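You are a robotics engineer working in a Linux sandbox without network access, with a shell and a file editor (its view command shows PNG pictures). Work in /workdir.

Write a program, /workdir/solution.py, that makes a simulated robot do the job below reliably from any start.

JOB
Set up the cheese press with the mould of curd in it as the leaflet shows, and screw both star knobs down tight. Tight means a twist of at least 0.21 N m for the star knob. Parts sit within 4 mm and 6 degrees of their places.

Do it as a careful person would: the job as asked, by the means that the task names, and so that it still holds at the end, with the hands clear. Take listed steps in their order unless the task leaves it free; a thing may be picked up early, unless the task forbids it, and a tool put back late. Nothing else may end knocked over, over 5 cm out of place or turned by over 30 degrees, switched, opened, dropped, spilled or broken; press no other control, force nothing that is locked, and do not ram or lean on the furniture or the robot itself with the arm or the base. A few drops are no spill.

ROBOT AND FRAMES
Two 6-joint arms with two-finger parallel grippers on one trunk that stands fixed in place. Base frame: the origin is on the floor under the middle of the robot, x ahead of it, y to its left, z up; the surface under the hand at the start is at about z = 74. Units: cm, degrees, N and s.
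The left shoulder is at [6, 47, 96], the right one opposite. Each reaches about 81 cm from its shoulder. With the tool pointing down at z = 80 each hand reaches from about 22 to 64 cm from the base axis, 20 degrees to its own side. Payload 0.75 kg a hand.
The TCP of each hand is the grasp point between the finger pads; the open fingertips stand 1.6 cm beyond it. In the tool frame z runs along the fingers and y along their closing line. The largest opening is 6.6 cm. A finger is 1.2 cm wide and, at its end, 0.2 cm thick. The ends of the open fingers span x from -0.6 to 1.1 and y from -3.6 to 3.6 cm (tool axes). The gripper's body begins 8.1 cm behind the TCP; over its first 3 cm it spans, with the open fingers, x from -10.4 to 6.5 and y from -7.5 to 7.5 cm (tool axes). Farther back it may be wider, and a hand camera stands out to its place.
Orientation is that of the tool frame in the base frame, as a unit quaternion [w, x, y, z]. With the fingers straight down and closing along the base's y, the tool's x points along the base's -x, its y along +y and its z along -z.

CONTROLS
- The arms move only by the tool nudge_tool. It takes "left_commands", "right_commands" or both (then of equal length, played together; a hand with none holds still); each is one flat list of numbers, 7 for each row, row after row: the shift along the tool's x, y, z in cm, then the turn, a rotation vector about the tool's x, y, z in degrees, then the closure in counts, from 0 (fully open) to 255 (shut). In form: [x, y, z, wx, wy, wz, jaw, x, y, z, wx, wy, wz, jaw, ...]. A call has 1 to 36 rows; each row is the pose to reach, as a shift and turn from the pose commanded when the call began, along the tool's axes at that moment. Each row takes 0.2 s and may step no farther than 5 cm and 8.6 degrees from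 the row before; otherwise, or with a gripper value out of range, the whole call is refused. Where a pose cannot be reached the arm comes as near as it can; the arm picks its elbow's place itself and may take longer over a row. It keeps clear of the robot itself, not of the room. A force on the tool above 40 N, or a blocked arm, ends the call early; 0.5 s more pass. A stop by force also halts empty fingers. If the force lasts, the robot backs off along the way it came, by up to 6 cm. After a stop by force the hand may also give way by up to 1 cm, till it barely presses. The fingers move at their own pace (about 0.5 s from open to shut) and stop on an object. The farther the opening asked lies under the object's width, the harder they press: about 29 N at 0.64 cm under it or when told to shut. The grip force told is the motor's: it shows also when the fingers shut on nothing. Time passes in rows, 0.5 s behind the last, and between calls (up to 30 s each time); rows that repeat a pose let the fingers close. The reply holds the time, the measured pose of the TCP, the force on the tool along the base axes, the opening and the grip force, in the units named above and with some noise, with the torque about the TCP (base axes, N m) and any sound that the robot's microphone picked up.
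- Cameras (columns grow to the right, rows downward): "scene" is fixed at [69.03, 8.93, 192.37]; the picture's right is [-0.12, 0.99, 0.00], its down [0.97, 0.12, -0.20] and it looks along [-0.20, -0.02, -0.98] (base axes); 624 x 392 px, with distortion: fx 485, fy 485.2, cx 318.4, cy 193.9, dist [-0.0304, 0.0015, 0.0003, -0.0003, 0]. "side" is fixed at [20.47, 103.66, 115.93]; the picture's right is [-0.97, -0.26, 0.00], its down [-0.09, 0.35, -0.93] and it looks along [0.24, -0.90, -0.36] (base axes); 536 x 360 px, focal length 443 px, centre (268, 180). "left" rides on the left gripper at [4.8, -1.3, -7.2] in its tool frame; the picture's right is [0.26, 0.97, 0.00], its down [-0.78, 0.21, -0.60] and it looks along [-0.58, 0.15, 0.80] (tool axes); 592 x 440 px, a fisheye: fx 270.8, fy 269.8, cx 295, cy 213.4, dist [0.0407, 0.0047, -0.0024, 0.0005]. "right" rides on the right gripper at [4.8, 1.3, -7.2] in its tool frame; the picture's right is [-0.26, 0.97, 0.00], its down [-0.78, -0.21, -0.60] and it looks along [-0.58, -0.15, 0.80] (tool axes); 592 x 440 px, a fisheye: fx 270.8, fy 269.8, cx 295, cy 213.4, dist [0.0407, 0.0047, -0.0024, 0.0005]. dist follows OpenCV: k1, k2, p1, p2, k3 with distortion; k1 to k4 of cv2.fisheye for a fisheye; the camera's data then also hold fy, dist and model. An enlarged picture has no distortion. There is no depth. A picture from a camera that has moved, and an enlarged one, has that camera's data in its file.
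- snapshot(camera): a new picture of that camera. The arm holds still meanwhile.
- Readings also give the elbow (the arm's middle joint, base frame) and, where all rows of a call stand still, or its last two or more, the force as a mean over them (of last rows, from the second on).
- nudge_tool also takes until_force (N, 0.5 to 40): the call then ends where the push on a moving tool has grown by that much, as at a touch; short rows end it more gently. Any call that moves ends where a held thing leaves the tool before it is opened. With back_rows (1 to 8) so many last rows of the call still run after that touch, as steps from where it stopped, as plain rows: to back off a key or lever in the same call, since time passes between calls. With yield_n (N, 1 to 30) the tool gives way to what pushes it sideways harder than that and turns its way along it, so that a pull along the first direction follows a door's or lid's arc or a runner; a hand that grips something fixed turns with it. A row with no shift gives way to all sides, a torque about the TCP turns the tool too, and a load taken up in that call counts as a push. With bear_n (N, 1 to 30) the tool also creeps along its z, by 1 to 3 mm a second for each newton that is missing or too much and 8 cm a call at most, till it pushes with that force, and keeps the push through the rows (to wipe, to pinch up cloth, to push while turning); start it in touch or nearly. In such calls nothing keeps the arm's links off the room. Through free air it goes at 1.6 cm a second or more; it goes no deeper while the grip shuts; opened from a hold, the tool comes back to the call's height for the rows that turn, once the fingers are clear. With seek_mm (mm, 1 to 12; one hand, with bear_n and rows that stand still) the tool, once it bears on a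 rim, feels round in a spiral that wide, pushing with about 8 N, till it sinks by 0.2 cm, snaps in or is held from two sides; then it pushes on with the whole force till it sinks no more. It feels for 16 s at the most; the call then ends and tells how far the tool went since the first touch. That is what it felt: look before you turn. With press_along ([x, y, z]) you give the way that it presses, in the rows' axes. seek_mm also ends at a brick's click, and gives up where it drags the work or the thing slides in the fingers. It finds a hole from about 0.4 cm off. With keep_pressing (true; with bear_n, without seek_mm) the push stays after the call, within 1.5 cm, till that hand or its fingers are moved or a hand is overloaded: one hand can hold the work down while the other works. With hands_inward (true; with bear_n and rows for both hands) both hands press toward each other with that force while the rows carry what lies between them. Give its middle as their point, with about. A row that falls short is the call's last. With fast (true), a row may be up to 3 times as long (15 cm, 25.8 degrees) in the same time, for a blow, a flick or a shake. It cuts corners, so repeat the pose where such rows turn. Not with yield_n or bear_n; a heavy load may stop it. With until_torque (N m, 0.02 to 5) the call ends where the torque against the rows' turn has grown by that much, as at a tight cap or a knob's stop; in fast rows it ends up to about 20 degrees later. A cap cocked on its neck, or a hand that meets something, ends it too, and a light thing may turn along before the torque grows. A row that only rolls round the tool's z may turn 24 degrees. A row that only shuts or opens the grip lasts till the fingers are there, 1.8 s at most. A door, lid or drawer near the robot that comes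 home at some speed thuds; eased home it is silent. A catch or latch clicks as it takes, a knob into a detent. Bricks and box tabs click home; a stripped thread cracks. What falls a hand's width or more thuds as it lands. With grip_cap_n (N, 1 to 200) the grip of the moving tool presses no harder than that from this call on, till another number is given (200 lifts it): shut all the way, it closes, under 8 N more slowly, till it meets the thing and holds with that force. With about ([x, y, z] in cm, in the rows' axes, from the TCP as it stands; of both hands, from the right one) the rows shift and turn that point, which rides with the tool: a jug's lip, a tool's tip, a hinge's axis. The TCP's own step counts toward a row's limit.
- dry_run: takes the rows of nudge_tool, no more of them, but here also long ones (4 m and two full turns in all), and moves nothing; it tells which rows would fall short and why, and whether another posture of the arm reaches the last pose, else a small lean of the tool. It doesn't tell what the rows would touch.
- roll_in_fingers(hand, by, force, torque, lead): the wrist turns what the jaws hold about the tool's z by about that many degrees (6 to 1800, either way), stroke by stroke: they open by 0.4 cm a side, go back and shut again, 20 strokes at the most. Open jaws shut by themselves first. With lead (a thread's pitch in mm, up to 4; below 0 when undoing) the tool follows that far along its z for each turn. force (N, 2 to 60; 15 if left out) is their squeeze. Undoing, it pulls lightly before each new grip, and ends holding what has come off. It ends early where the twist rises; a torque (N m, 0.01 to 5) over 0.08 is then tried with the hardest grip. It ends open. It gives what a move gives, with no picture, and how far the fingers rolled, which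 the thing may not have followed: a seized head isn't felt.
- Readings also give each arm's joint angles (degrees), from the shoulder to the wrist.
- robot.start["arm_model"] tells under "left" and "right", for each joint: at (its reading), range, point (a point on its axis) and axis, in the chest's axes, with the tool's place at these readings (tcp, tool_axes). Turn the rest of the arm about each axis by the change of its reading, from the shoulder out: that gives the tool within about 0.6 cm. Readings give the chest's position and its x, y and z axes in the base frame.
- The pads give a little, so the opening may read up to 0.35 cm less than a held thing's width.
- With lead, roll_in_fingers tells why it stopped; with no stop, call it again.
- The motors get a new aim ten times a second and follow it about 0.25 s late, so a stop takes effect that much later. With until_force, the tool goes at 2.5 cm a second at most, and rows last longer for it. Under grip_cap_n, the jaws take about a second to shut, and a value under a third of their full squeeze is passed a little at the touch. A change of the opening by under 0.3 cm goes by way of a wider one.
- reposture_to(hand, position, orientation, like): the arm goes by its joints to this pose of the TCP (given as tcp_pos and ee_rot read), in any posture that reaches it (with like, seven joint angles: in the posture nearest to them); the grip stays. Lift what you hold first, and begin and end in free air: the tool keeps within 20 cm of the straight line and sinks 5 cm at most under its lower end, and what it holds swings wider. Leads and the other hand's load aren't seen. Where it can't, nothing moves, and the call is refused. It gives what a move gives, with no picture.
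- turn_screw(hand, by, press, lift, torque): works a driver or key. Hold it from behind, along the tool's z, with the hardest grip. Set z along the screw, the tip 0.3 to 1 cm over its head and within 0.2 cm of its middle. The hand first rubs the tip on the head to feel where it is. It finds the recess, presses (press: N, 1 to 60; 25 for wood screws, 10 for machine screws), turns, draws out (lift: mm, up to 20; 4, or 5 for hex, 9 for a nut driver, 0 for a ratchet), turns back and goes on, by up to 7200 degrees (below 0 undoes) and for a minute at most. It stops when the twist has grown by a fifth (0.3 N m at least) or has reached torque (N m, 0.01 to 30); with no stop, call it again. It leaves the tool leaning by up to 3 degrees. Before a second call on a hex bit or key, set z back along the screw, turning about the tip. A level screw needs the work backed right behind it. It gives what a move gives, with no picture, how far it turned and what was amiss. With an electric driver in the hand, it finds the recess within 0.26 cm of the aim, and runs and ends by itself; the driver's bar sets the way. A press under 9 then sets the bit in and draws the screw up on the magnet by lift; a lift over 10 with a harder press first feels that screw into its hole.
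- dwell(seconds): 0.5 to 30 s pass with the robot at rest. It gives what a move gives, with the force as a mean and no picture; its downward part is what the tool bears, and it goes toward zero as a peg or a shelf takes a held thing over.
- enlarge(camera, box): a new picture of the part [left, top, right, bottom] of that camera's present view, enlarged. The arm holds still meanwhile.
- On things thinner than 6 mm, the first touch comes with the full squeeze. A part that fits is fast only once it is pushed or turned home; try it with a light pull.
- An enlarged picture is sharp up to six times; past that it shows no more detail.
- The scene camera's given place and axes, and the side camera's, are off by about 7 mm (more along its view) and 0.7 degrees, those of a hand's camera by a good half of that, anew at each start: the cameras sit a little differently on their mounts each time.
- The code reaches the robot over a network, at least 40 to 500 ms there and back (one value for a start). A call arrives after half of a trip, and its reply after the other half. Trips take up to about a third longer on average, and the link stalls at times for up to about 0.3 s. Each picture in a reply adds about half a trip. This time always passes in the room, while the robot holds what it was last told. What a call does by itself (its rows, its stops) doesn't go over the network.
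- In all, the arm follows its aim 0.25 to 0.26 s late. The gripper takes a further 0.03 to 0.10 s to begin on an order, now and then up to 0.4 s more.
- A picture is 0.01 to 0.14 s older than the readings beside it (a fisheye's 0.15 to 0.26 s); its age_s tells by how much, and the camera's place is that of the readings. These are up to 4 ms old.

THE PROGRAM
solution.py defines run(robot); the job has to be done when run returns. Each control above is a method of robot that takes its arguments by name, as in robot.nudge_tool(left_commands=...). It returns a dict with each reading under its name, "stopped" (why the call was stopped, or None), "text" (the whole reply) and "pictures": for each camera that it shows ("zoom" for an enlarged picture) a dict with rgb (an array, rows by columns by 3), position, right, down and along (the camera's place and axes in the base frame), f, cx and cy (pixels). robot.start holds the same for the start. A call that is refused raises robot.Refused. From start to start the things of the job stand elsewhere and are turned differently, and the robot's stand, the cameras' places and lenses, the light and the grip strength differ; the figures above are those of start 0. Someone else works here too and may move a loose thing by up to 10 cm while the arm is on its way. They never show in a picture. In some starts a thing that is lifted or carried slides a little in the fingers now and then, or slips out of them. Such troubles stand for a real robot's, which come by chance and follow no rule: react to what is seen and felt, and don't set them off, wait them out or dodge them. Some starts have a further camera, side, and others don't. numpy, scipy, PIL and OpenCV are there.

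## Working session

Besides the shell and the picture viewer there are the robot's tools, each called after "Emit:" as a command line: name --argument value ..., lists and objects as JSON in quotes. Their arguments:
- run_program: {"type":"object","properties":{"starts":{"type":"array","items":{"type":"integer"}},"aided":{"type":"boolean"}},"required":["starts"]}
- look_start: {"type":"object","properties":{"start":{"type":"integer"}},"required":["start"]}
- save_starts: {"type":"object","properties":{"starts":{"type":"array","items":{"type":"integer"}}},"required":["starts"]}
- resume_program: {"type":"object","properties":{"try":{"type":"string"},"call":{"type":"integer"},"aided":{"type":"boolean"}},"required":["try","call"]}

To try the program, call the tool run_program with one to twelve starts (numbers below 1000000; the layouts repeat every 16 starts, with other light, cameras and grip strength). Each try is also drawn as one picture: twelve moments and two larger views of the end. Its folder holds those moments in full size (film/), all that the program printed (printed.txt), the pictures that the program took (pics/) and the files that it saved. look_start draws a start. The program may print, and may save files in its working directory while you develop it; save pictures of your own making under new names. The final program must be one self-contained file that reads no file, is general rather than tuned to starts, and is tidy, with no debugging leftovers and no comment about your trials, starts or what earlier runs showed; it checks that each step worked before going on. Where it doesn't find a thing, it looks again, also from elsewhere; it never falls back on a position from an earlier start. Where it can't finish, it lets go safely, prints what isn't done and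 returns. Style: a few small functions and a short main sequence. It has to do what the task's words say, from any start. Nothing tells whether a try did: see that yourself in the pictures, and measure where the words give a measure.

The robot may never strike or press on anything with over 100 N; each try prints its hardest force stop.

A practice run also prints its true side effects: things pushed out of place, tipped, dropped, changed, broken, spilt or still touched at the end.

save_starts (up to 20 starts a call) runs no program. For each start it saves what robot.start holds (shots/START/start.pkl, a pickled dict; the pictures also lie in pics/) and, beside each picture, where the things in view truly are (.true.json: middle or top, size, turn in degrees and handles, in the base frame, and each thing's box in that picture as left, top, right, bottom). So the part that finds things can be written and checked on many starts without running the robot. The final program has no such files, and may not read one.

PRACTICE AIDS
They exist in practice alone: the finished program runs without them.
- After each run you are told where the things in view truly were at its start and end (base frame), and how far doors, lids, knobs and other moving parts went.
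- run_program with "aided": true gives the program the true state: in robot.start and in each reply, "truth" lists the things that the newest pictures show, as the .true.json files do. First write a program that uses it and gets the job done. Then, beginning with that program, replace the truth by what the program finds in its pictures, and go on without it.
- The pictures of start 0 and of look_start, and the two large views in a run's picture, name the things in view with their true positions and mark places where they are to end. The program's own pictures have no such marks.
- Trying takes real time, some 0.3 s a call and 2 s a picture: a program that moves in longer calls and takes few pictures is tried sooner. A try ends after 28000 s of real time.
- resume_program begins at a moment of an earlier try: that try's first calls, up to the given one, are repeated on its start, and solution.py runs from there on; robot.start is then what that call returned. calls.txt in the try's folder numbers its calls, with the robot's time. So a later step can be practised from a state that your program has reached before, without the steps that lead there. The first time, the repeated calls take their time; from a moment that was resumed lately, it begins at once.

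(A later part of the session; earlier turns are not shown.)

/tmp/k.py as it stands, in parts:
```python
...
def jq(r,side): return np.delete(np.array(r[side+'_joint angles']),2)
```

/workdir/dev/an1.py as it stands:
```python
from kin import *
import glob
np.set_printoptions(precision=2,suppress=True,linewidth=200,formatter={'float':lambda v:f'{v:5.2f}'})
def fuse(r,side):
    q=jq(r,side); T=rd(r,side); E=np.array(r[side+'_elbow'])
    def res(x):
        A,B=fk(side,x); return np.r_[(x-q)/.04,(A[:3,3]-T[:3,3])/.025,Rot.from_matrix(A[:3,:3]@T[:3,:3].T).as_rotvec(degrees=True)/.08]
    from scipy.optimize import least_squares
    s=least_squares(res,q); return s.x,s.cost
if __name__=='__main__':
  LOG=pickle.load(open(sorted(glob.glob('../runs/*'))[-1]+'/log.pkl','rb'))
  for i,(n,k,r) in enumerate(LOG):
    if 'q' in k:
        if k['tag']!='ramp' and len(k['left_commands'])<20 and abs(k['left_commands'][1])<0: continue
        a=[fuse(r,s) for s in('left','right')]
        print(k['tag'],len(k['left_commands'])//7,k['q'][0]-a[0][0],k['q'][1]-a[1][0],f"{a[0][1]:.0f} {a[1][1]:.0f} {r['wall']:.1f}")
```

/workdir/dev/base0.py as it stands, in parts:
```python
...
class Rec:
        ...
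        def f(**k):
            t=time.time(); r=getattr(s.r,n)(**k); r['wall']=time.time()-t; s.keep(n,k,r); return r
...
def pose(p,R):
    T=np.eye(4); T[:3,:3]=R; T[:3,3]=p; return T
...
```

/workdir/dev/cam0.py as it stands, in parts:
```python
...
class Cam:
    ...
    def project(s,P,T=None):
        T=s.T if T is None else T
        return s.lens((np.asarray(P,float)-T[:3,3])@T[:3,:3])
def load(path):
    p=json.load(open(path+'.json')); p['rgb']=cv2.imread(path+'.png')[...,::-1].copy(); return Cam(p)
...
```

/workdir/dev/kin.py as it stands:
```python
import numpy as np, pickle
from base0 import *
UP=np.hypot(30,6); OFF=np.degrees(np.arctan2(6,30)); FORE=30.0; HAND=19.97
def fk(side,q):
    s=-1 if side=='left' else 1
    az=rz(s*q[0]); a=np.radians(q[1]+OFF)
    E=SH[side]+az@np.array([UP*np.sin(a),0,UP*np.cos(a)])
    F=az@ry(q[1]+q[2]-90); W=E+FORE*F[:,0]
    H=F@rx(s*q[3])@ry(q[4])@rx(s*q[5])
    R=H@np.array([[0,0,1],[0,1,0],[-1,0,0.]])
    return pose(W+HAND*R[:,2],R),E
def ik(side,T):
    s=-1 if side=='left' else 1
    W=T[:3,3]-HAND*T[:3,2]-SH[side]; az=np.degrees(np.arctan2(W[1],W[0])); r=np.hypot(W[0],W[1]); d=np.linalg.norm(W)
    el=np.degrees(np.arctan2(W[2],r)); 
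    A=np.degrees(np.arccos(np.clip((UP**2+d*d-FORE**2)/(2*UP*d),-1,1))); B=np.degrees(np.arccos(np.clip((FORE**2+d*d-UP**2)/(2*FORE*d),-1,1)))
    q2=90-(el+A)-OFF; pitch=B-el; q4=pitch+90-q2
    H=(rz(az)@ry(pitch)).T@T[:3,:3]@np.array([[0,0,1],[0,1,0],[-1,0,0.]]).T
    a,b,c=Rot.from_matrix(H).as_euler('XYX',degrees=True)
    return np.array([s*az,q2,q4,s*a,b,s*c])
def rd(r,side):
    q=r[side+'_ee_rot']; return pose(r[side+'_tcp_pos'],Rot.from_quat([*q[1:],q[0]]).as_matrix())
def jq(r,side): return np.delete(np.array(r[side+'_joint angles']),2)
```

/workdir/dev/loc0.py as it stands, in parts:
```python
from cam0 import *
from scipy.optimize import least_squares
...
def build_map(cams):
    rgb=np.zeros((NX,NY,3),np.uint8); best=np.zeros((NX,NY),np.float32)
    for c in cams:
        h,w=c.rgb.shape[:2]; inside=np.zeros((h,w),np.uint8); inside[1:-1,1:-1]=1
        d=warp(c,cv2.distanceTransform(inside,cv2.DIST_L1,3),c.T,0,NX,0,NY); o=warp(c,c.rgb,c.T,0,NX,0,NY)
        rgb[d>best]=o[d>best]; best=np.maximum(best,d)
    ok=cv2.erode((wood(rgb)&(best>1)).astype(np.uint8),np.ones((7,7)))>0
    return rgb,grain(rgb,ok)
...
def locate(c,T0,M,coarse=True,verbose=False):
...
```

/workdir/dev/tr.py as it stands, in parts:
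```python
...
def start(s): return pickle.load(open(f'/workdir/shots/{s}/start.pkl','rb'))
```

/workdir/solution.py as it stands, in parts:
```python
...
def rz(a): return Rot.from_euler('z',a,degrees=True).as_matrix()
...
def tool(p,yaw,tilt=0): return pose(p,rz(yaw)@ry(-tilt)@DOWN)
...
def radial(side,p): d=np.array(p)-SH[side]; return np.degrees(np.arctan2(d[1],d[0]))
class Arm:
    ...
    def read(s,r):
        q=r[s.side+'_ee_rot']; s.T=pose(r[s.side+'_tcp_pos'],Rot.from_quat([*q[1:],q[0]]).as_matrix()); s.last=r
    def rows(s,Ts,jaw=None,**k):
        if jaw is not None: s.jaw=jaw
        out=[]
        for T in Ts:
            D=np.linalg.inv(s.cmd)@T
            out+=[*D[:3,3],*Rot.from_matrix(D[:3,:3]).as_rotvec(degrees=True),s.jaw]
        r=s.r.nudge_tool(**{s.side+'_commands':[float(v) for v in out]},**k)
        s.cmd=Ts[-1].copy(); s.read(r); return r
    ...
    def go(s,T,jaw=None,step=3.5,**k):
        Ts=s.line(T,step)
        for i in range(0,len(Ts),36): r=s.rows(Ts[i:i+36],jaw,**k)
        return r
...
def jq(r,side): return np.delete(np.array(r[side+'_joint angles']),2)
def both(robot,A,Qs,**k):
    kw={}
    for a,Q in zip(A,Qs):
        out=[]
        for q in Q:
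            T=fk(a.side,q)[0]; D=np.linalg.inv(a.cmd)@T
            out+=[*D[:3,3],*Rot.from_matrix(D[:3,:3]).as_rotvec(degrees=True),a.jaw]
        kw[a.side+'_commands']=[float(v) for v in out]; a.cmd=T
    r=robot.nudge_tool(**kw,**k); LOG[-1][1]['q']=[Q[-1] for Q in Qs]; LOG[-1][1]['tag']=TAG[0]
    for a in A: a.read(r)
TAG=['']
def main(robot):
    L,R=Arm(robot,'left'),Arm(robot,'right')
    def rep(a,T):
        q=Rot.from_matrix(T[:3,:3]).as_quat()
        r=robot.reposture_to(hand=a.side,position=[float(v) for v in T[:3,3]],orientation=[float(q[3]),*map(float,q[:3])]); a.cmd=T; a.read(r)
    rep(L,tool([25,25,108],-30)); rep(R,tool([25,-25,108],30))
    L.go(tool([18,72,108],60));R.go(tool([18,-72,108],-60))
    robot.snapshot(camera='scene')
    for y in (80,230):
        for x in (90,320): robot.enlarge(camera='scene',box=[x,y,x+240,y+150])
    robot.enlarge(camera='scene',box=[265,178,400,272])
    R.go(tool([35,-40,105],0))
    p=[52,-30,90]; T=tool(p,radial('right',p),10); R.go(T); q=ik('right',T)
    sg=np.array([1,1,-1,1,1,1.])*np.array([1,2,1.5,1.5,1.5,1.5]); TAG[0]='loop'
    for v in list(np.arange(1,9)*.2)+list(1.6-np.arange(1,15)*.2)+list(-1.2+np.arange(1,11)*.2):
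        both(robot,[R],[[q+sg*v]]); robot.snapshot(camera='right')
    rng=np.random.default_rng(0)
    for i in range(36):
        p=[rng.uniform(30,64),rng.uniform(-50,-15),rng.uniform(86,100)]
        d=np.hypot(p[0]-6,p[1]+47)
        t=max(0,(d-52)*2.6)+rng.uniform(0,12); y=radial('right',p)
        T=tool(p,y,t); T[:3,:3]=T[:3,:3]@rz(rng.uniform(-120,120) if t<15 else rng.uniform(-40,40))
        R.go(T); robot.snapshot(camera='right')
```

```bash
cd /workdir; python3 - <<'EOF'
s=open('solution.py').read()
i=s.index("def main(robot):")
s=s[:i]+'''def main(robot):
    L,R=Arm(robot,'left'),Arm(robot,'right')
    first=robot.start['pictures']['scene']['position'][0]>60
    tr={}
    for t in robot.start['truth']['things'] if isinstance(robot.start['truth'],dict) else robot.start['truth']: tr.setdefault(t['name'],[]).append(t)
    print(robot.start['truth'] if not tr else list(tr))
    def rep(a,T):
        q=Rot.from_matrix(T[:3,:3]).as_quat()
        r=robot.reposture_to(hand=a.side,position=[float(v) for v in T[:3,3]],orientation=[float(q[3]),*map(float,q[:3])]); a.cmd=T; a.read(r)
    def hold(a): a.rows([a.cmd]*2)
    rep(L,tool([25,25,108],-30)); rep(R,tool([25,-25,108],30))
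    if not first:
        L.go(tool([18,72,108],60))
        from math import atan2
        c=robot.start['pictures']['scene']
        def zoom(p,r):
            d=np.array(p)-c['position']; u=c['cx']+c['f']*(d@c['right'])/(d@c['along']); v=c['cy']+c['f']*(d@c['down'])/(d@c['along']); h=r*c['f']/(d@c['along'])
            robot.enlarge(camera='scene',box=[int(u-h*1.6),int(v-h),int(u+h*1.6),int(v+h)])
        for roll in (0,90,180-10):
            T=tool([40,5,118],70,90); T[:3,:3]=T[:3,:3]@rz(roll)
            rep(R,T); hold(R); zoom(T[:3,3]-9*T[:3,2],13)
            if roll<100:
                R.rows([T]*5,255); zoom(T[:3,3]-4*T[:3,2],8); robot.snapshot(camera='right'); R.rows([T]*5,0)
        for j in (0,40,80,120,160,200,220,240,255):
            r=R.rows([T]*5,j); print(j,r['right_width'],r['right_finger_force'])
        return
    L.go(tool([18,72,108],60));R.go(tool([18,-72,108],-60))
    for y in (80,230):
        for x in (90,320): robot.enlarge(camera='scene',box=[x,y,x+240,y+150])
    robot.enlarge(camera='scene',box=[265,178,400,272])
    R.go(tool([35,-40,105],0)); L.go(tool([35,40,105],0))
    def look(a,name,p,t,yaw=None,idx=0):
        T=tool(p,radial(a.side,p) if yaw is None else yaw,t); a.go(T); hold(a)
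        r=robot.snapshot(camera=a.side)
        th=r['truth']['things'] if isinstance(r['truth'],dict) else r['truth']
        return th
    def box(a,th,name,near):
        c=[t for t in th if t['name']==name]
        if not c: return
        t=min(c,key=lambda t:np.linalg.norm(np.array(t['centre'][:2])-near[:2])); b=t.get('box') or t['boxes'][a.side]
        if isinstance(b,dict): b=b[a.side]
        robot.enlarge(camera=a.side,box=[max(b[0]-10,0),max(b[1]-10,0),min(b[2]+10,592),min(b[3]+10,440)])
    for a,name,near,views in ((R,'follower',[37.7,-28.2],[([36,-29,86],5),([35,-30,83],45)]),(R,'star knob',[37.5,-14.4],[([37.5,-14.4,83],5),([37,-15,79],50)]),
        (R,'spring',[39.3,-4.4],[([37,-6.5,85],15),([38,-6,79.5],50)]),(R,'pressing block',[29.5,-9.1],[([28,-11,88],15)]),
        (R,'brass washer',[53.1,-16.2],[([52,-17,82],15),([52,-17,80],50)]),(R,'cheese mould',[73.1,-33.5],[([66,-35,95],35),([66,-35,85],45)]),
        (L,'draining grid',[59.7,36.3],[([57,37,92],10),([54,37,83],45)]),(L,'whey pan',[39,34.9],[([38,35,92],5),([33,37,83],40)]),(L,'cross bar',[42.2,50.5],[([36,52,84],15),([40,51,95],5)])):
        for p,t in views:
            box(a,look(a,name,p,t),name,np.array(near))
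    R.go(tool([40,-30,105],20,20))
    look(L,'',[42,30,104],20); look(L,'',[51,21,100],30); robot.enlarge(camera='left',box=[220,60,380,220])
    look(L,'',[42,28,100],30); look(L,'',[44,16,84],45,-50); robot.enlarge(camera='left',box=[170,40,420,290])
'''
open('solution.py','w').write(s)
EOF
cd dev; python3 -c "
import pickle
L=pickle.load(open('../runs/007_start0/log.pkl','rb')); print(str(L[0][2]['truth'])[:600]); print(str(L[14][2]['truth'])[:600])"
```

```text
[{'name': 'press base', 'centre': [51.7, 9.1, 85.2], 'size': [26.0, 16.0, 22.5], 'yaw': -95.0, 'tilt': 0, 'foot_top_z': [74.0, 96.5]}, {'name': 'whey pan', 'centre': [39.0, 34.9, 75.2], 'size': [14.0, 11.0, 2.4], 'yaw': 7.0, 'tilt': 0, 'foot_top_z': [74.0, 76.4]}, {'name': 'draining grid', 'centre': [59.7, 36.3, 76.1], 'size': [13.1, 10.1, 4.2], 'yaw': -81.0, 'tilt': 0, 'foot_top_z': [74.0, 78.2]}, {'name': 'cheese mould', 'centre': [73.1, -33.5, 77.6], 'size': [8.2, 8.2, 7.2], 'yaw': -21.0, 'tilt': 0, 'foot_top_z': [74.0, 81.2]}, {'name': 'follower', 'centre': [37.7, -28.2, 76.0], 'size': [7.
[{'name': 'press base', 'centre': [51.7, 9.1, 85.2], 'size': [26.0, 16.0, 22.5], 'yaw': -95.0, 'tilt': 0, 'foot_top_z': [74.0, 96.5]}, {'name': 'whey pan', 'centre': [39.0, 34.9, 75.2], 'size': [14.0, 11.0, 2.4], 'yaw': 7.0, 'tilt': 0, 'foot_top_z': [74.0, 76.4]}, {'name': 'draining grid', 'centre': [59.7, 36.3, 76.1], 'size': [13.1, 10.1, 4.2], 'yaw': -81.0, 'tilt': 0, 'foot_top_z': [74.0, 78.2]}, {'name': 'cheese mould', 'centre': [73.1, -33.5, 77.6], 'size': [8.2, 8.2, 7.2], 'yaw': -21.0, 'tilt': 0, 'foot_top_z': [74.0, 81.2]}, {'name': 'follower', 'centre': [37.7, -28.2, 76.0], 'size': [7.
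```

```bash
cd /workdir; python3 - <<'EOF'
s=open('solution.py').read()
i=s.index("def both(")
lib=open('dev/cam0.py').read()+open('dev/loc0.py').read().replace('from cam0 import *','')
s=s[:i]+lib+s[i:]
s=s.replace('''    for y in (80,230):
        for x in (90,320): robot.enlarge(camera='scene',box=[x,y,x+240,y+150])
''','''    M=build_map([Cam(robot.enlarge(camera='scene',box=[x,y,x+240,y+150])['pictures']['zoom']) for y in (80,230) for x in (90,320)])[1]
''')
a=s.index("        th=r['truth']['things']"); b=s.index("    for a,name,near,views")
s=s[:a]+'''        c=Cam(r['pictures'][a.side]); res=locate(c,c.T,M)
        if res: c.T=res[0]
        return c
    def box(a,c,name,near):
        t=min(tr[name],key=lambda t:np.linalg.norm(np.array(t['centre'][:2])-near[:2]))
        P=np.array([[x,y,z] for x in(-.5,.5) for y in(-.5,.5) for z in(-.5,.5)])*(np.array(t['size'])+.6)@rz(t['yaw']).T+t['centre']+[.4,.4,0]
        uv=c.project(P); b=np.r_[uv.min(0),uv.max(0)].astype(int).tolist()
        try: robot.enlarge(camera=a.side,box=[max(b[0]-5,0),max(b[1]-5,0),min(b[2]+5,592),min(b[3]+5,440)])
        except robot.Refused as e: print(name,e)
'''+s[b:]
s=s.replace("[37,-15,79],50","[35,-17,80.5],50").replace("[38,-6,79.5],50","[35,-8,81],50").replace("[52,-17,80],50","[50,-18,82],50")
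s=s.replace("    first=robot.start['pictures']['scene']['position'][0]>60","    first=robot.start['pictures']['scene']['position'][0]>60; print(time.time())")
open('solution.py','w').write(s)
EOF
```

```text
(no output)
```

Emit:
run_program --starts '[0,16]' --aided true

```text
start 0: the program ran to its end; ended at 83 s after 94 calls; force stops 1, the hardest at 40 N; side effects: none; picture: runs/008_start0/film.png
truly, at the start (base frame, cm): press base middle [51.7, 9.1, 85.2], turned -95.0 degrees; whey pan middle [39.0, 34.9, 75.2], turned 7.0 degrees; draining grid middle [59.7, 36.3, 76.1], turned -81.0 degrees; cheese mould middle [73.1, -33.5, 77.6], turned -21.0 degrees; follower middle [37.7, -28.2, 76.0], turned -100.0 degrees; pressing block middle [29.5, -9.1, 76.8], turned -40.0 degrees; cross bar middle [42.2, 50.5, 75.0], turned -16.0 degrees; spring middle [39.3, -4.4, 75.6], turned -119.0 degrees; brass washer middle [58.1, -16.8, 76.0], turned -97.0 degrees; spring middle [66.0, 11.5, 75.6], turned -151.0 degrees; brass washer middle [53.1, -16.2, 76.0], turned -97.0 degrees; star knob middle [67.9, -21.1, 75.1], turned 33.0 degrees; star knob middle [37.5, -14.4, 75.1], turned 32.0 degrees; peg board middle [55.6, -17.0, 75.2], turned 173.0 degrees
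truly, at the end (base frame, cm): press base middle [51.7, 9.1, 85.2], turned -95.0 degrees; whey pan middle [39.2, 34.3, 75.2], turned 7.0 degrees; draining grid middle [59.7, 36.3, 76.1], turned -81.0 degrees; cheese mould middle [73.1, -33.5, 77.6], turned -21.0 degrees; follower middle [37.7, -28.2, 76.0], turned -100.0 degrees; pressing block middle [29.5, -9.1, 76.8], turned -40.0 degrees; cross bar middle [42.2, 50.5, 75.0], turned -16.0 degrees; spring middle [39.3, -4.4, 75.6], turned -119.0 degrees; brass washer middle [58.1, -16.8, 76.0], turned -97.0 degrees; spring middle [66.0, 11.5, 75.6], turned -151.0 degrees; brass washer middle [53.1, -16.2, 76.0], turned -97.0 degrees; star knob middle [67.9, -21.1, 75.1], turned 33.0 degrees; star knob middle [37.5, -14.4, 75.1], turned 32.0 degrees; gingerbread roof middle [37.2, -80.0, 75.4], turned -90.0 degrees; gingerbread ridge middle [46.7, -80.0, 77.1], turned -90.0 degrees; gingerbread wall middle [51.1, -80.0, 78.3], turned -90.0 degrees
1797927935.641535
['press base', 'whey pan', 'draining grid', 'cheese mould', 'follower', 'pressing block', 'cross bar', 'spring', 'brass washer', 'star knob', 'peg board']

start 16: the program ran to its end; ended at 46 s after 29 calls; force stops 0; side effects: none; picture: runs/008_start16/film.png
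truly, at the start (base frame, cm): press base middle [51.7, 9.1, 85.2], turned -95.0 degrees; whey pan middle [39.0, 34.9, 75.2], turned 7.0 degrees; draining grid middle [59.7, 36.3, 76.1], turned -81.0 degrees; cheese mould middle [73.1, -33.5, 77.6], turned -21.0 degrees; follower middle [37.7, -28.2, 76.0], turned -100.0 degrees; pressing block middle [29.5, -9.1, 76.8], turned -40.0 degrees; cross bar middle [42.1, 50.5, 75.0], turned -16.0 degrees; spring middle [39.3, -4.4, 75.6], turned -118.0 degrees; brass washer middle [58.1, -16.8, 76.0], turned -97.0 degrees; spring middle [66.0, 11.5, 75.6], turned -151.0 degrees; brass washer middle [53.1, -16.2, 76.0], turned -97.0 degrees; star knob middle [67.9, -21.0, 75.1], turned 33.0 degrees; star knob middle [37.5, -14.4, 75.1], turned 32.0 degrees; peg board middle [55.6, -17.0, 75.2], turned 173.0 degrees
truly, at the end (base frame, cm): press base middle [51.7, 9.1, 85.2], turned -95.0 degrees; whey pan middle [39.0, 34.9, 75.2], turned 7.0 degrees; draining grid middle [59.7, 36.3, 76.1], turned -81.0 degrees; cheese mould middle [73.1, -33.5, 77.6], turned -21.0 degrees; follower middle [37.7, -28.2, 76.0], turned -100.0 degrees; pressing block middle [29.5, -9.1, 76.8], turned -40.0 degrees; cross bar middle [42.1, 50.5, 75.0], turned -16.0 degrees; spring middle [39.3, -4.4, 75.6], turned -118.0 degrees; brass washer middle [58.1, -16.8, 76.0], turned -97.0 degrees; spring middle [66.0, 11.5, 75.6], turned -151.0 degrees; brass washer middle [53.1, -16.2, 76.0], turned -97.0 degrees; star knob middle [67.9, -21.0, 75.1], turned 33.0 degrees; star knob middle [37.5, -14.4, 75.1], turned 32.0 degrees
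1797927936.5038044
['press base', 'whey pan', 'draining grid', 'cheese mould', 'follower', 'pressing block', 'cross bar', 'spring', 'brass washer', 'star knob', 'peg board']
0 6.6 0.1
40 5.59 0.0
80 4.5 0.1
120 3.5 0.2
160 2.47 0.1
200 1.41 0.2
220 0.97 0.0
240 0.37 0.1
255 0.01 25.8
```

```bash
cd /workdir; ls runs; for d in $(ls -d runs/* | tail -2); do ls $d/pics/*.png | xargs -n1 basename | tr '\n' ' '; echo; head -c 600 $d/printed.txt; done
```

```text
002_start0
004_start0
005_start0
006_start0
007_start0
008_start0
008_start16
000_left.png 000_right.png 000_scene.png 000_side.png 006_zoom.png 007_zoom.png 008_zoom.png 009_zoom.png 010_zoom.png 017_right.png 018_zoom.png 021_right.png 022_zoom.png 026_right.png 027_zoom.png 030_right.png 031_zoom.png 035_right.png 036_zoom.png 039_right.png 040_zoom.png 044_right.png 045_zoom.png 048_right.png 049_zoom.png 053_right.png 054_zoom.png 058_right.png 059_zoom.png 062_right.png 063_zoom.png 067_left.png 068_zoom.png 071_left.png 072_zoom.png 076_left.png 077_zoom.png 081_left.png 082_zoom.png 085_left.png 086_zoom.png 090_left.png 091_zoom.png 096_left.png 099_left.png 100_zoom.png 104_left.png 107_left.png 108_zoom.png 
1797927935.641535
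['press base', 'whey pan', 'draining grid', 'cheese mould', 'follower', 'pressing block', 'cross bar', 'spring', 'brass washer', 'star knob', 'peg board']
000_left.png 000_right.png 000_scene.png 000_side.png 007_zoom.png 010_zoom.png 011_right.png 016_zoom.png 018_zoom.png 019_right.png 024_zoom.png 
1797927936.5038044
['press base', 'whey pan', 'draining grid', 'cheese mould', 'follower', 'pressing block', 'cross bar', 'spring', 'brass washer', 'star knob', 'peg board']
0 6.6 0.1
40 5.59 0.0
80 4.5 0.1
120 3.5 0.2
160 2.47 0.1
200 1.41 0.2
220 0.97 0.0
240 0.37 0.1
255 0.01 25.8
```

```bash
cd /workdir; cat > dev/mont.py <<'EOF'
import cv2, numpy as np, sys, glob
def mont(ims,cols,w=420,h=None,out='/tmp/a.png',labels=None):
    h=h or w; T=[]
    for k,im in enumerate(ims):
        if isinstance(im,str): im=cv2.imread(im)
        s=min(w/im.shape[1],h/im.shape[0]); im=cv2.resize(im,None,fx=s,fy=s,interpolation=cv2.INTER_AREA if s<1 else cv2.INTER_CUBIC)
        o=np.zeros((h,w,3),np.uint8); o[:im.shape[0],:im.shape[1]]=im[:h,:w]
        if labels: cv2.putText(o,str(labels[k]),(4,16),0,.55,(0,255,0),2)
        T.append(o)
    while len(T)%cols: T.append(np.zeros((h,w,3),np.uint8))
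    cv2.imwrite(out,np.vstack([np.hstack(T[i:i+cols]) for i in range(0,len(T),cols)]))
if __name__=='__main__':
    d=sys.argv[1]; cols=int(sys.argv[2]); w,h=map(int,sys.argv[3].split('x')); ns=sys.argv[4:]
    fs=[sorted(glob.glob(f'/workdir/runs/{d}/pics/{int(n):03d}_*.png'))[0] for n in ns]
    mont(fs,cols,w,h,labels=ns)
EOF
python3 dev/mont.py 008_start0 4 400x400 18 22 27 31 36 40 49 54 59 63 100 108; cp /tmp/a.png /tmp/b.png;  python3 dev/mont.py 008_start0 3 520x480 68 72 77 82 86 107
```

```text
(no output)
```

View /tmp/b.png

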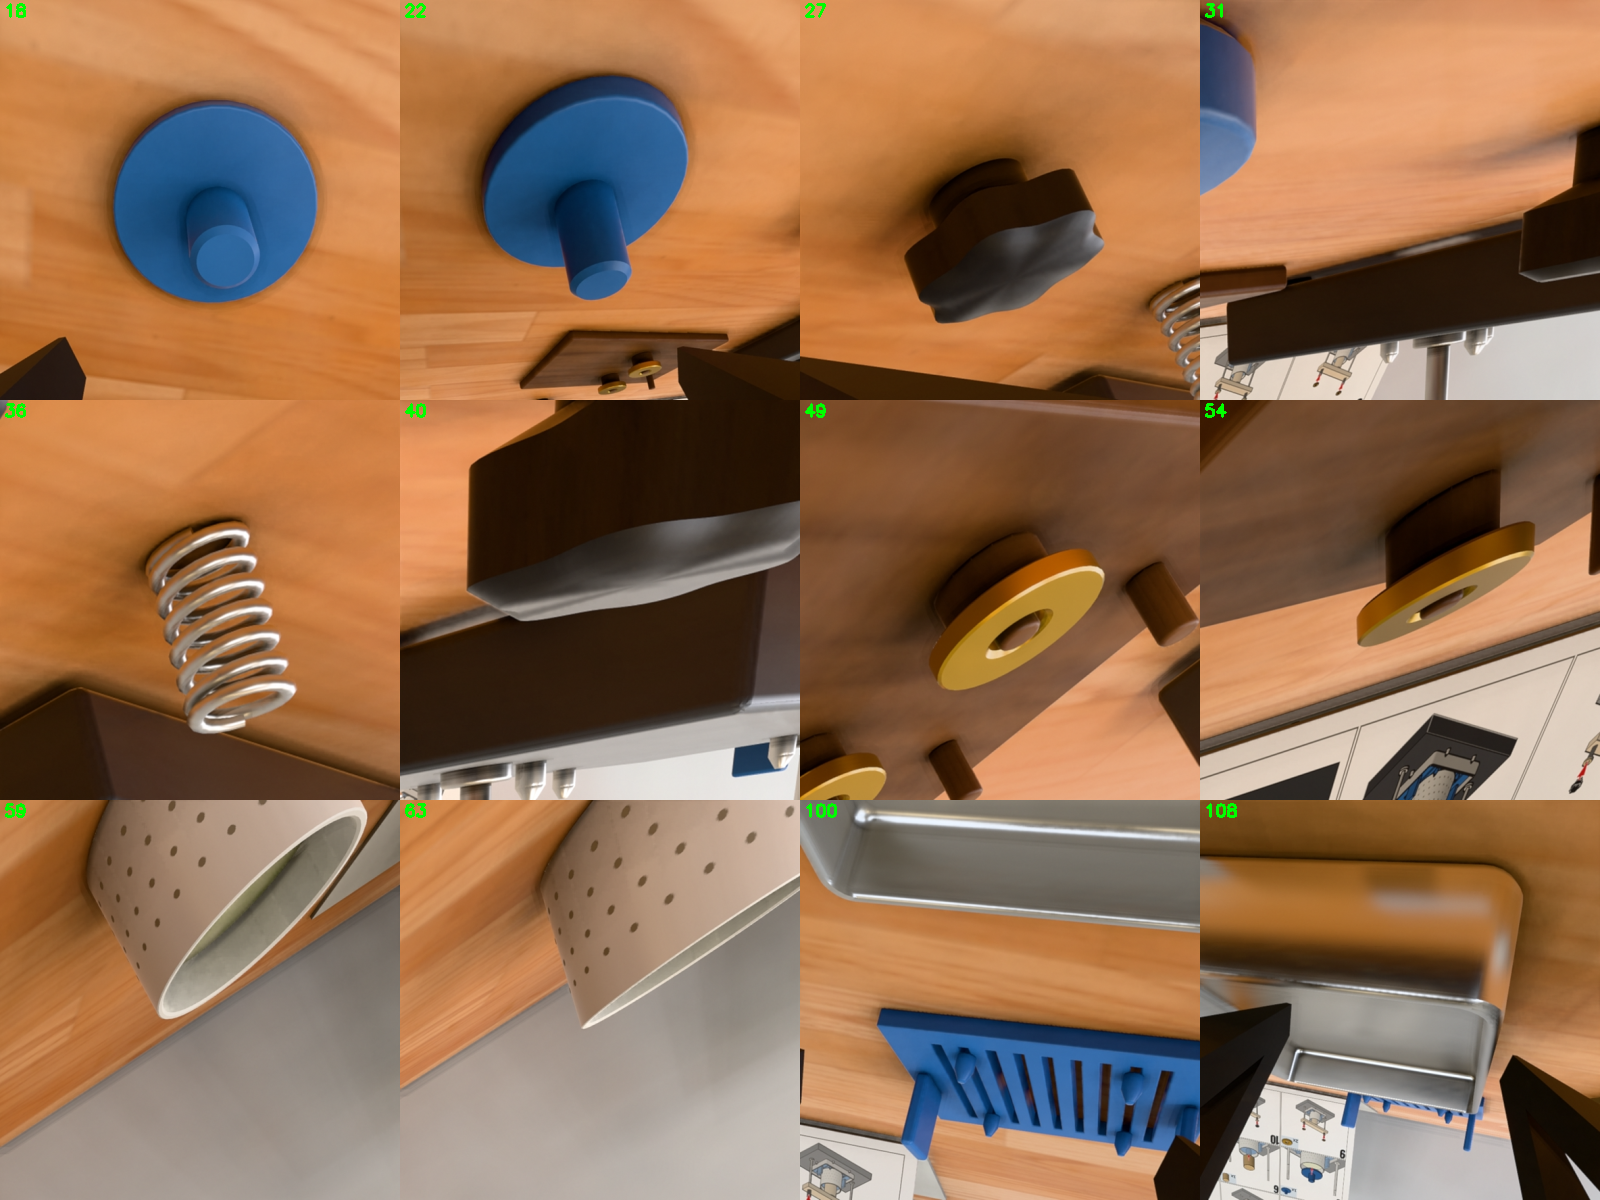

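View /tmp/a.png

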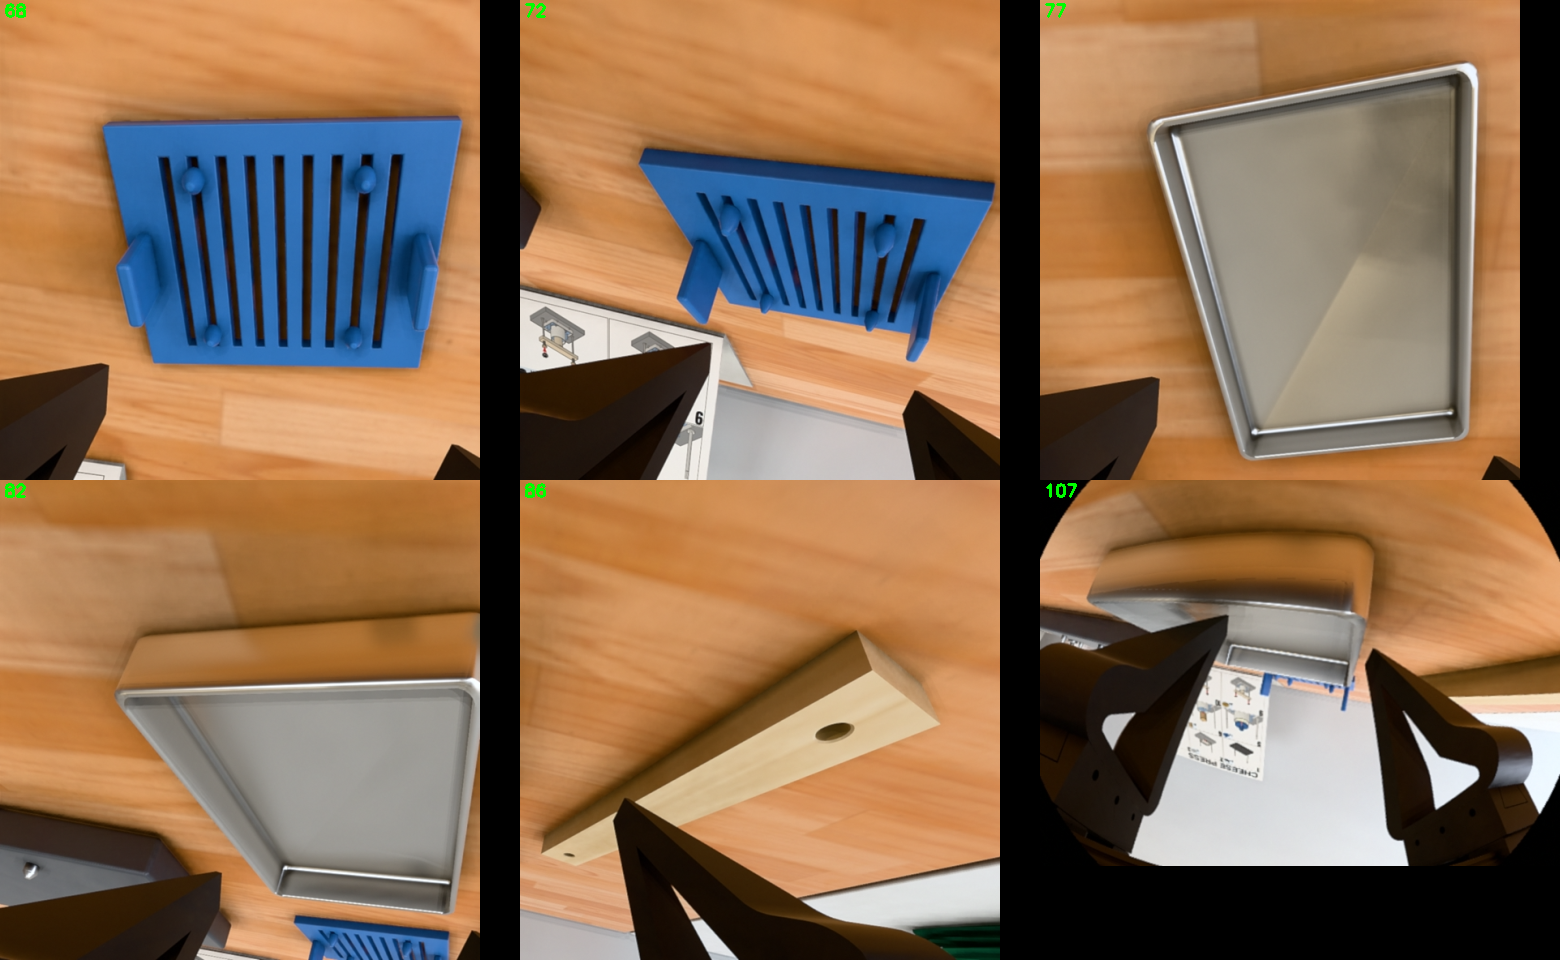

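```bash
cd /workdir/dev; python3 - <<'EOF'
from an1 import *
LOG=pickle.load(open('../runs/008_start0/log.pkl','rb'))
cmd={}
for i,(n,k,r) in enumerate(LOG):
    if n=='reposture_to':
        q=k['orientation']; cmd[k['hand']]=pose(k['position'],Rot.from_quat([*q[1:],q[0]]).as_matrix())
    for s in('left','right'):
        if s+'_commands' in k:
            row=k[s+'_commands'][-7:]; cmd[s]=cmd[s]@pose(row[:3],Rot.from_rotvec(row[3:6],degrees=True).as_matrix())
            if np.any(row[:6]): print(i,s,cmd[s][:3,3],np.array(r[s+'_tcp_pos'])-cmd[s][:3,3],jq(r,s),r['stopped'],[l for l in r['text'].split('\n') if not l.startswith(('left','right','chest','time'))])
EOF
python3 mont.py 008_start16 3 624x390 7 16 24 10 18 19
```

```text
3 left [18.00 72.00 108.00] [-0.10 -0.22 -0.41] [-64.30 -15.10 103.10 -0.10 93.30 -5.00] None []
4 right [18.00 -72.00 108.00] [-0.17  0.74 -0.46] [-64.00 -16.10 104.10  0.00 93.20 -4.60] None []
10 right [35.00 -40.00 105.00] [-0.38 -0.35 -0.51] [13.20 -11.50 105.50 -0.10 87.20 13.60] None []
11 left [35.00 40.00 105.00] [-0.44  0.22 -0.48] [13.30 -11.70 105.70  0.00 86.90 13.90] None []
12 right [36.00 -29.00 86.00] [-0.03 -0.31  0.23] [30.50  7.40 121.50  0.10 46.20 -0.40] None []
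13 right [36.00 -29.00 86.00] [-0.09 -0.25  0.05] [30.70  7.60 121.60  0.10 45.90 -0.40] None []
16 right [35.00 -30.00 83.00] [ 0.06  0.10  0.12] [30.70  5.50 153.20  1.00 -23.30 -0.90] None []
17 right [35.00 -30.00 83.00] [ 0.02  0.13  0.10] [30.70  5.60 153.40  0.60 -23.80 -0.50] None []
20 right [37.50 -14.40 83.00] [-2.17 -12.01 -0.40] [36.30  6.90 142.90 29.10 -4.50 -28.20] None []
21 right [37.50 -14.40 83.00] [-2.19 -11.91 -0.40] [36.40  7.00 142.70 30.20 -4.30 -28.90] None []
24 right [35.00 -17.00 80.50] [-0.89 -10.12 -1.16] [36.80 42.80 155.30  2.60 -90.20 -0.50] None []
25 right [35.00 -17.00 80.50] [-0.87 -10.11 -1.16] [36.80 42.80 155.30  2.60 -90.30 -0.50] None []
28 right [37.00 -6.50 85.00] [-1.50 -13.58 -0.35] [45.90  8.70 137.10 53.30 -8.70 -50.70] None []
29 right [37.00 -6.50 85.00] [-1.47 -13.54 -0.30] [45.90  8.60 137.10 53.60 -8.70 -50.90] None []
32 right [35.00 -8.00 81.00] [ 0.30 -11.54  0.32] [46.70 37.80 146.50  7.20 -80.20 -3.50] None []
33 right [35.00 -8.00 81.00] [ 0.30 -11.54  0.29] [46.70 38.20 146.40  7.20 -80.80 -3.40] None []
36 right [28.00 -11.00 88.00] [-1.98 -11.63 -4.51] [59.90  1.30 154.30 47.00 -20.30 -38.50] None []
37 right [28.00 -11.00 88.00] [-2.08 -11.66 -4.50] [60.10  1.10 154.20 48.10 -20.10 -38.90] None []
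40 right [52.00 -17.00 82.00] [-3.26 -15.28  2.42] [14.90 16.00 126.60 -70.90 -9.70 69.00] None []
41 right [52.00 -17.00 82.00] [-3.14 -15.33  2.45] [14.90 16.10 126.30 -71.80 -9.70 69.30] None []
44 right [50.00 -18.00 82.00] [-2.39 -14.69  1.96] [15.20 31.80 140.90 -9.00 -69.40  6.80] None []
45 right [50.00 -18.00 82.00] [-2.47 -14.71  2.00] [15.20 32.00 141.00 -9.00 -69.90  6.80] None []
48 right [66.00 -35.00 95.00] [-11.96 -20.38 -1.94] [-20.80 11.50 121.50 -78.80 -28.20 77.50] None []
49 right [66.00 -35.00 95.00] [-11.92 -20.51 -1.86] [-21.00 11.50 121.30 -79.50 -28.10 77.70] None []
52 right [66.00 -35.00 85.00] [-8.30 -18.33  0.65] [-15.00 29.10 121.40 -33.30 -41.50 33.20] None []
53 right [66.00 -35.00 85.00] [-8.21 -18.37  0.54] [-14.90 29.50 121.20 -32.70 -41.80 32.90] None []
56 left [57.00 37.00 92.00] [-0.50  0.07 -0.63] [11.10 28.80 77.30  0.00 65.50  0.00] None []
57 left [57.00 37.00 92.00] [-0.42  0.03 -0.65] [11.10 29.00 77.00  0.10 65.50  0.00] None []
60 left [54.00 37.00 83.00] [ 0.01  0.14 -0.09] [11.60 23.00 120.60  0.20 -8.20 -0.30] None []
61 left [54.00 37.00 83.00] [-0.01  0.15 -0.12] [11.60 23.00 120.70  0.60 -8.30 -0.60] None []
64 left [38.00 35.00 92.00] [-0.43  0.37 -1.61] [20.30  1.70 119.30 -0.10 55.90 -0.20] None []
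65 left [38.00 35.00 92.00] [-0.52  0.36 -1.40] [20.30  1.60 119.00  0.00 56.70 -0.20] None []
68 left [33.00 37.00 83.00] [ 0.11 -0.13  0.16] [20.40 -2.50 159.90 -0.30 -17.00  0.00] None []
69 left [33.00 37.00 83.00] [ 0.06 -0.08  0.13] [20.40 -2.40 160.10 -0.50 -17.50  0.10] None []
72 left [36.00 52.00 84.00] [-2.85 -9.70 -1.67] [ 8.70 -3.90 156.50 -35.30 -2.50 35.20] None []
73 left [36.00 52.00 84.00] [-2.77 -9.68 -1.62] [ 8.70 -3.90 156.40 -35.80 -2.50 35.40] None []
76 left [40.00 51.00 95.00] [-6.68 -8.65 -12.36] [ 8.70 -4.50 156.30 -35.90 -2.20 35.70] None []
77 left [40.00 51.00 95.00] [-6.66 -8.66 -12.34] [ 8.80 -4.50 156.30 -35.90 -2.20 35.70] None []
80 right [40.00 -30.00 105.00] [-12.12 -17.40 -7.92] [-34.40 -47.60 156.70 -130.70 -52.60 114.80] None []
81 left [42.00 30.00 104.00] [-8.73 11.01 -20.56] [12.10 -6.50 156.20 -31.90 -0.70 32.60] None []
82 left [42.00 30.00 104.00] [-8.75 11.01 -20.56] [12.10 -6.50 156.20 -31.80 -0.70 32.60] None []
84 left [51.00 21.00 100.00] [-6.88 13.55 -17.65] [19.30 13.40 138.50 10.70 -13.40 -8.40] None []
85 left [51.00 21.00 100.00] [-6.74 13.48 -17.68] [19.40 13.70 138.20 10.80 -13.50 -8.50] None []
88 left [42.00 28.00 100.00] [-7.43 10.79 -20.50] [17.40 11.50 159.20  3.90 -31.60 -1.20] None []
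89 left [42.00 28.00 100.00] [-7.52 10.83 -20.52] [17.40 11.50 159.40  3.90 -31.70 -1.10] None []
91 left [44.00 16.00 84.00] [-7.83 20.35 -7.36] [20.80 24.60 155.40  3.10 -44.80 -1.30] stopped in row 4 (left hand): the force on the tool passed its limit at 40 N (the readings are from after the stop); the commanded pose is now the measured one ['stops so far: 1, the hardest at 40 N', 'stopped in row 4 (left hand): the force on the tool passed its limit at 40 N (the readings are from after the stop); the commanded pose is now the measured one']
92 left [44.00 16.00 84.00] [-7.88 20.40 -7.35] [20.70 24.50 155.50  3.20 -44.70 -1.40] None ['stops so far: 1, the hardest at 40 N']
```

View /tmp/a.png

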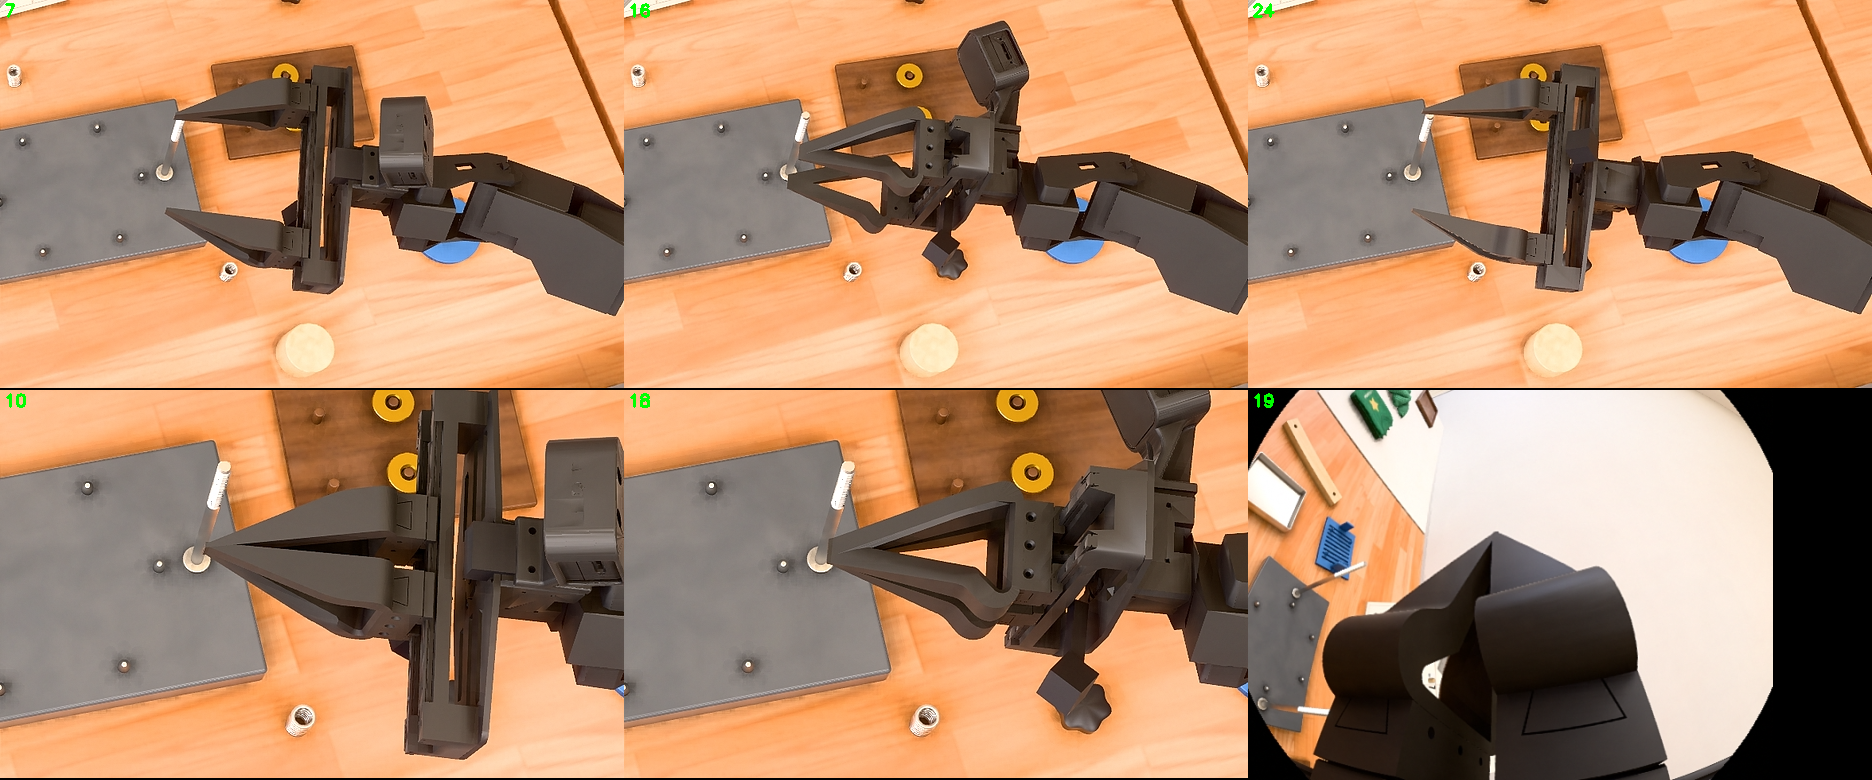

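```bash
cd /workdir
python3 - <<'EOF'
import cv2
P='/workdir/runs/008_start16/pics/'
a=cv2.imread(P+'010_zoom.png'); b=cv2.imread(P+'018_zoom.png')
import numpy as np
g=lambda im:(255*(im/255.)**0.6).astype(np.uint8)
cv2.imwrite('/tmp/b.png',np.hstack([cv2.resize(g(cv2.imread(P+n)),None,fx=1.4,fy=1.4,interpolation=cv2.INTER_CUBIC) for n in('000_right.png','011_right.png')]))
EOF
python3 dev/mont.py 008_start0 2 800x600 10 36
```

```text
(no output)
```

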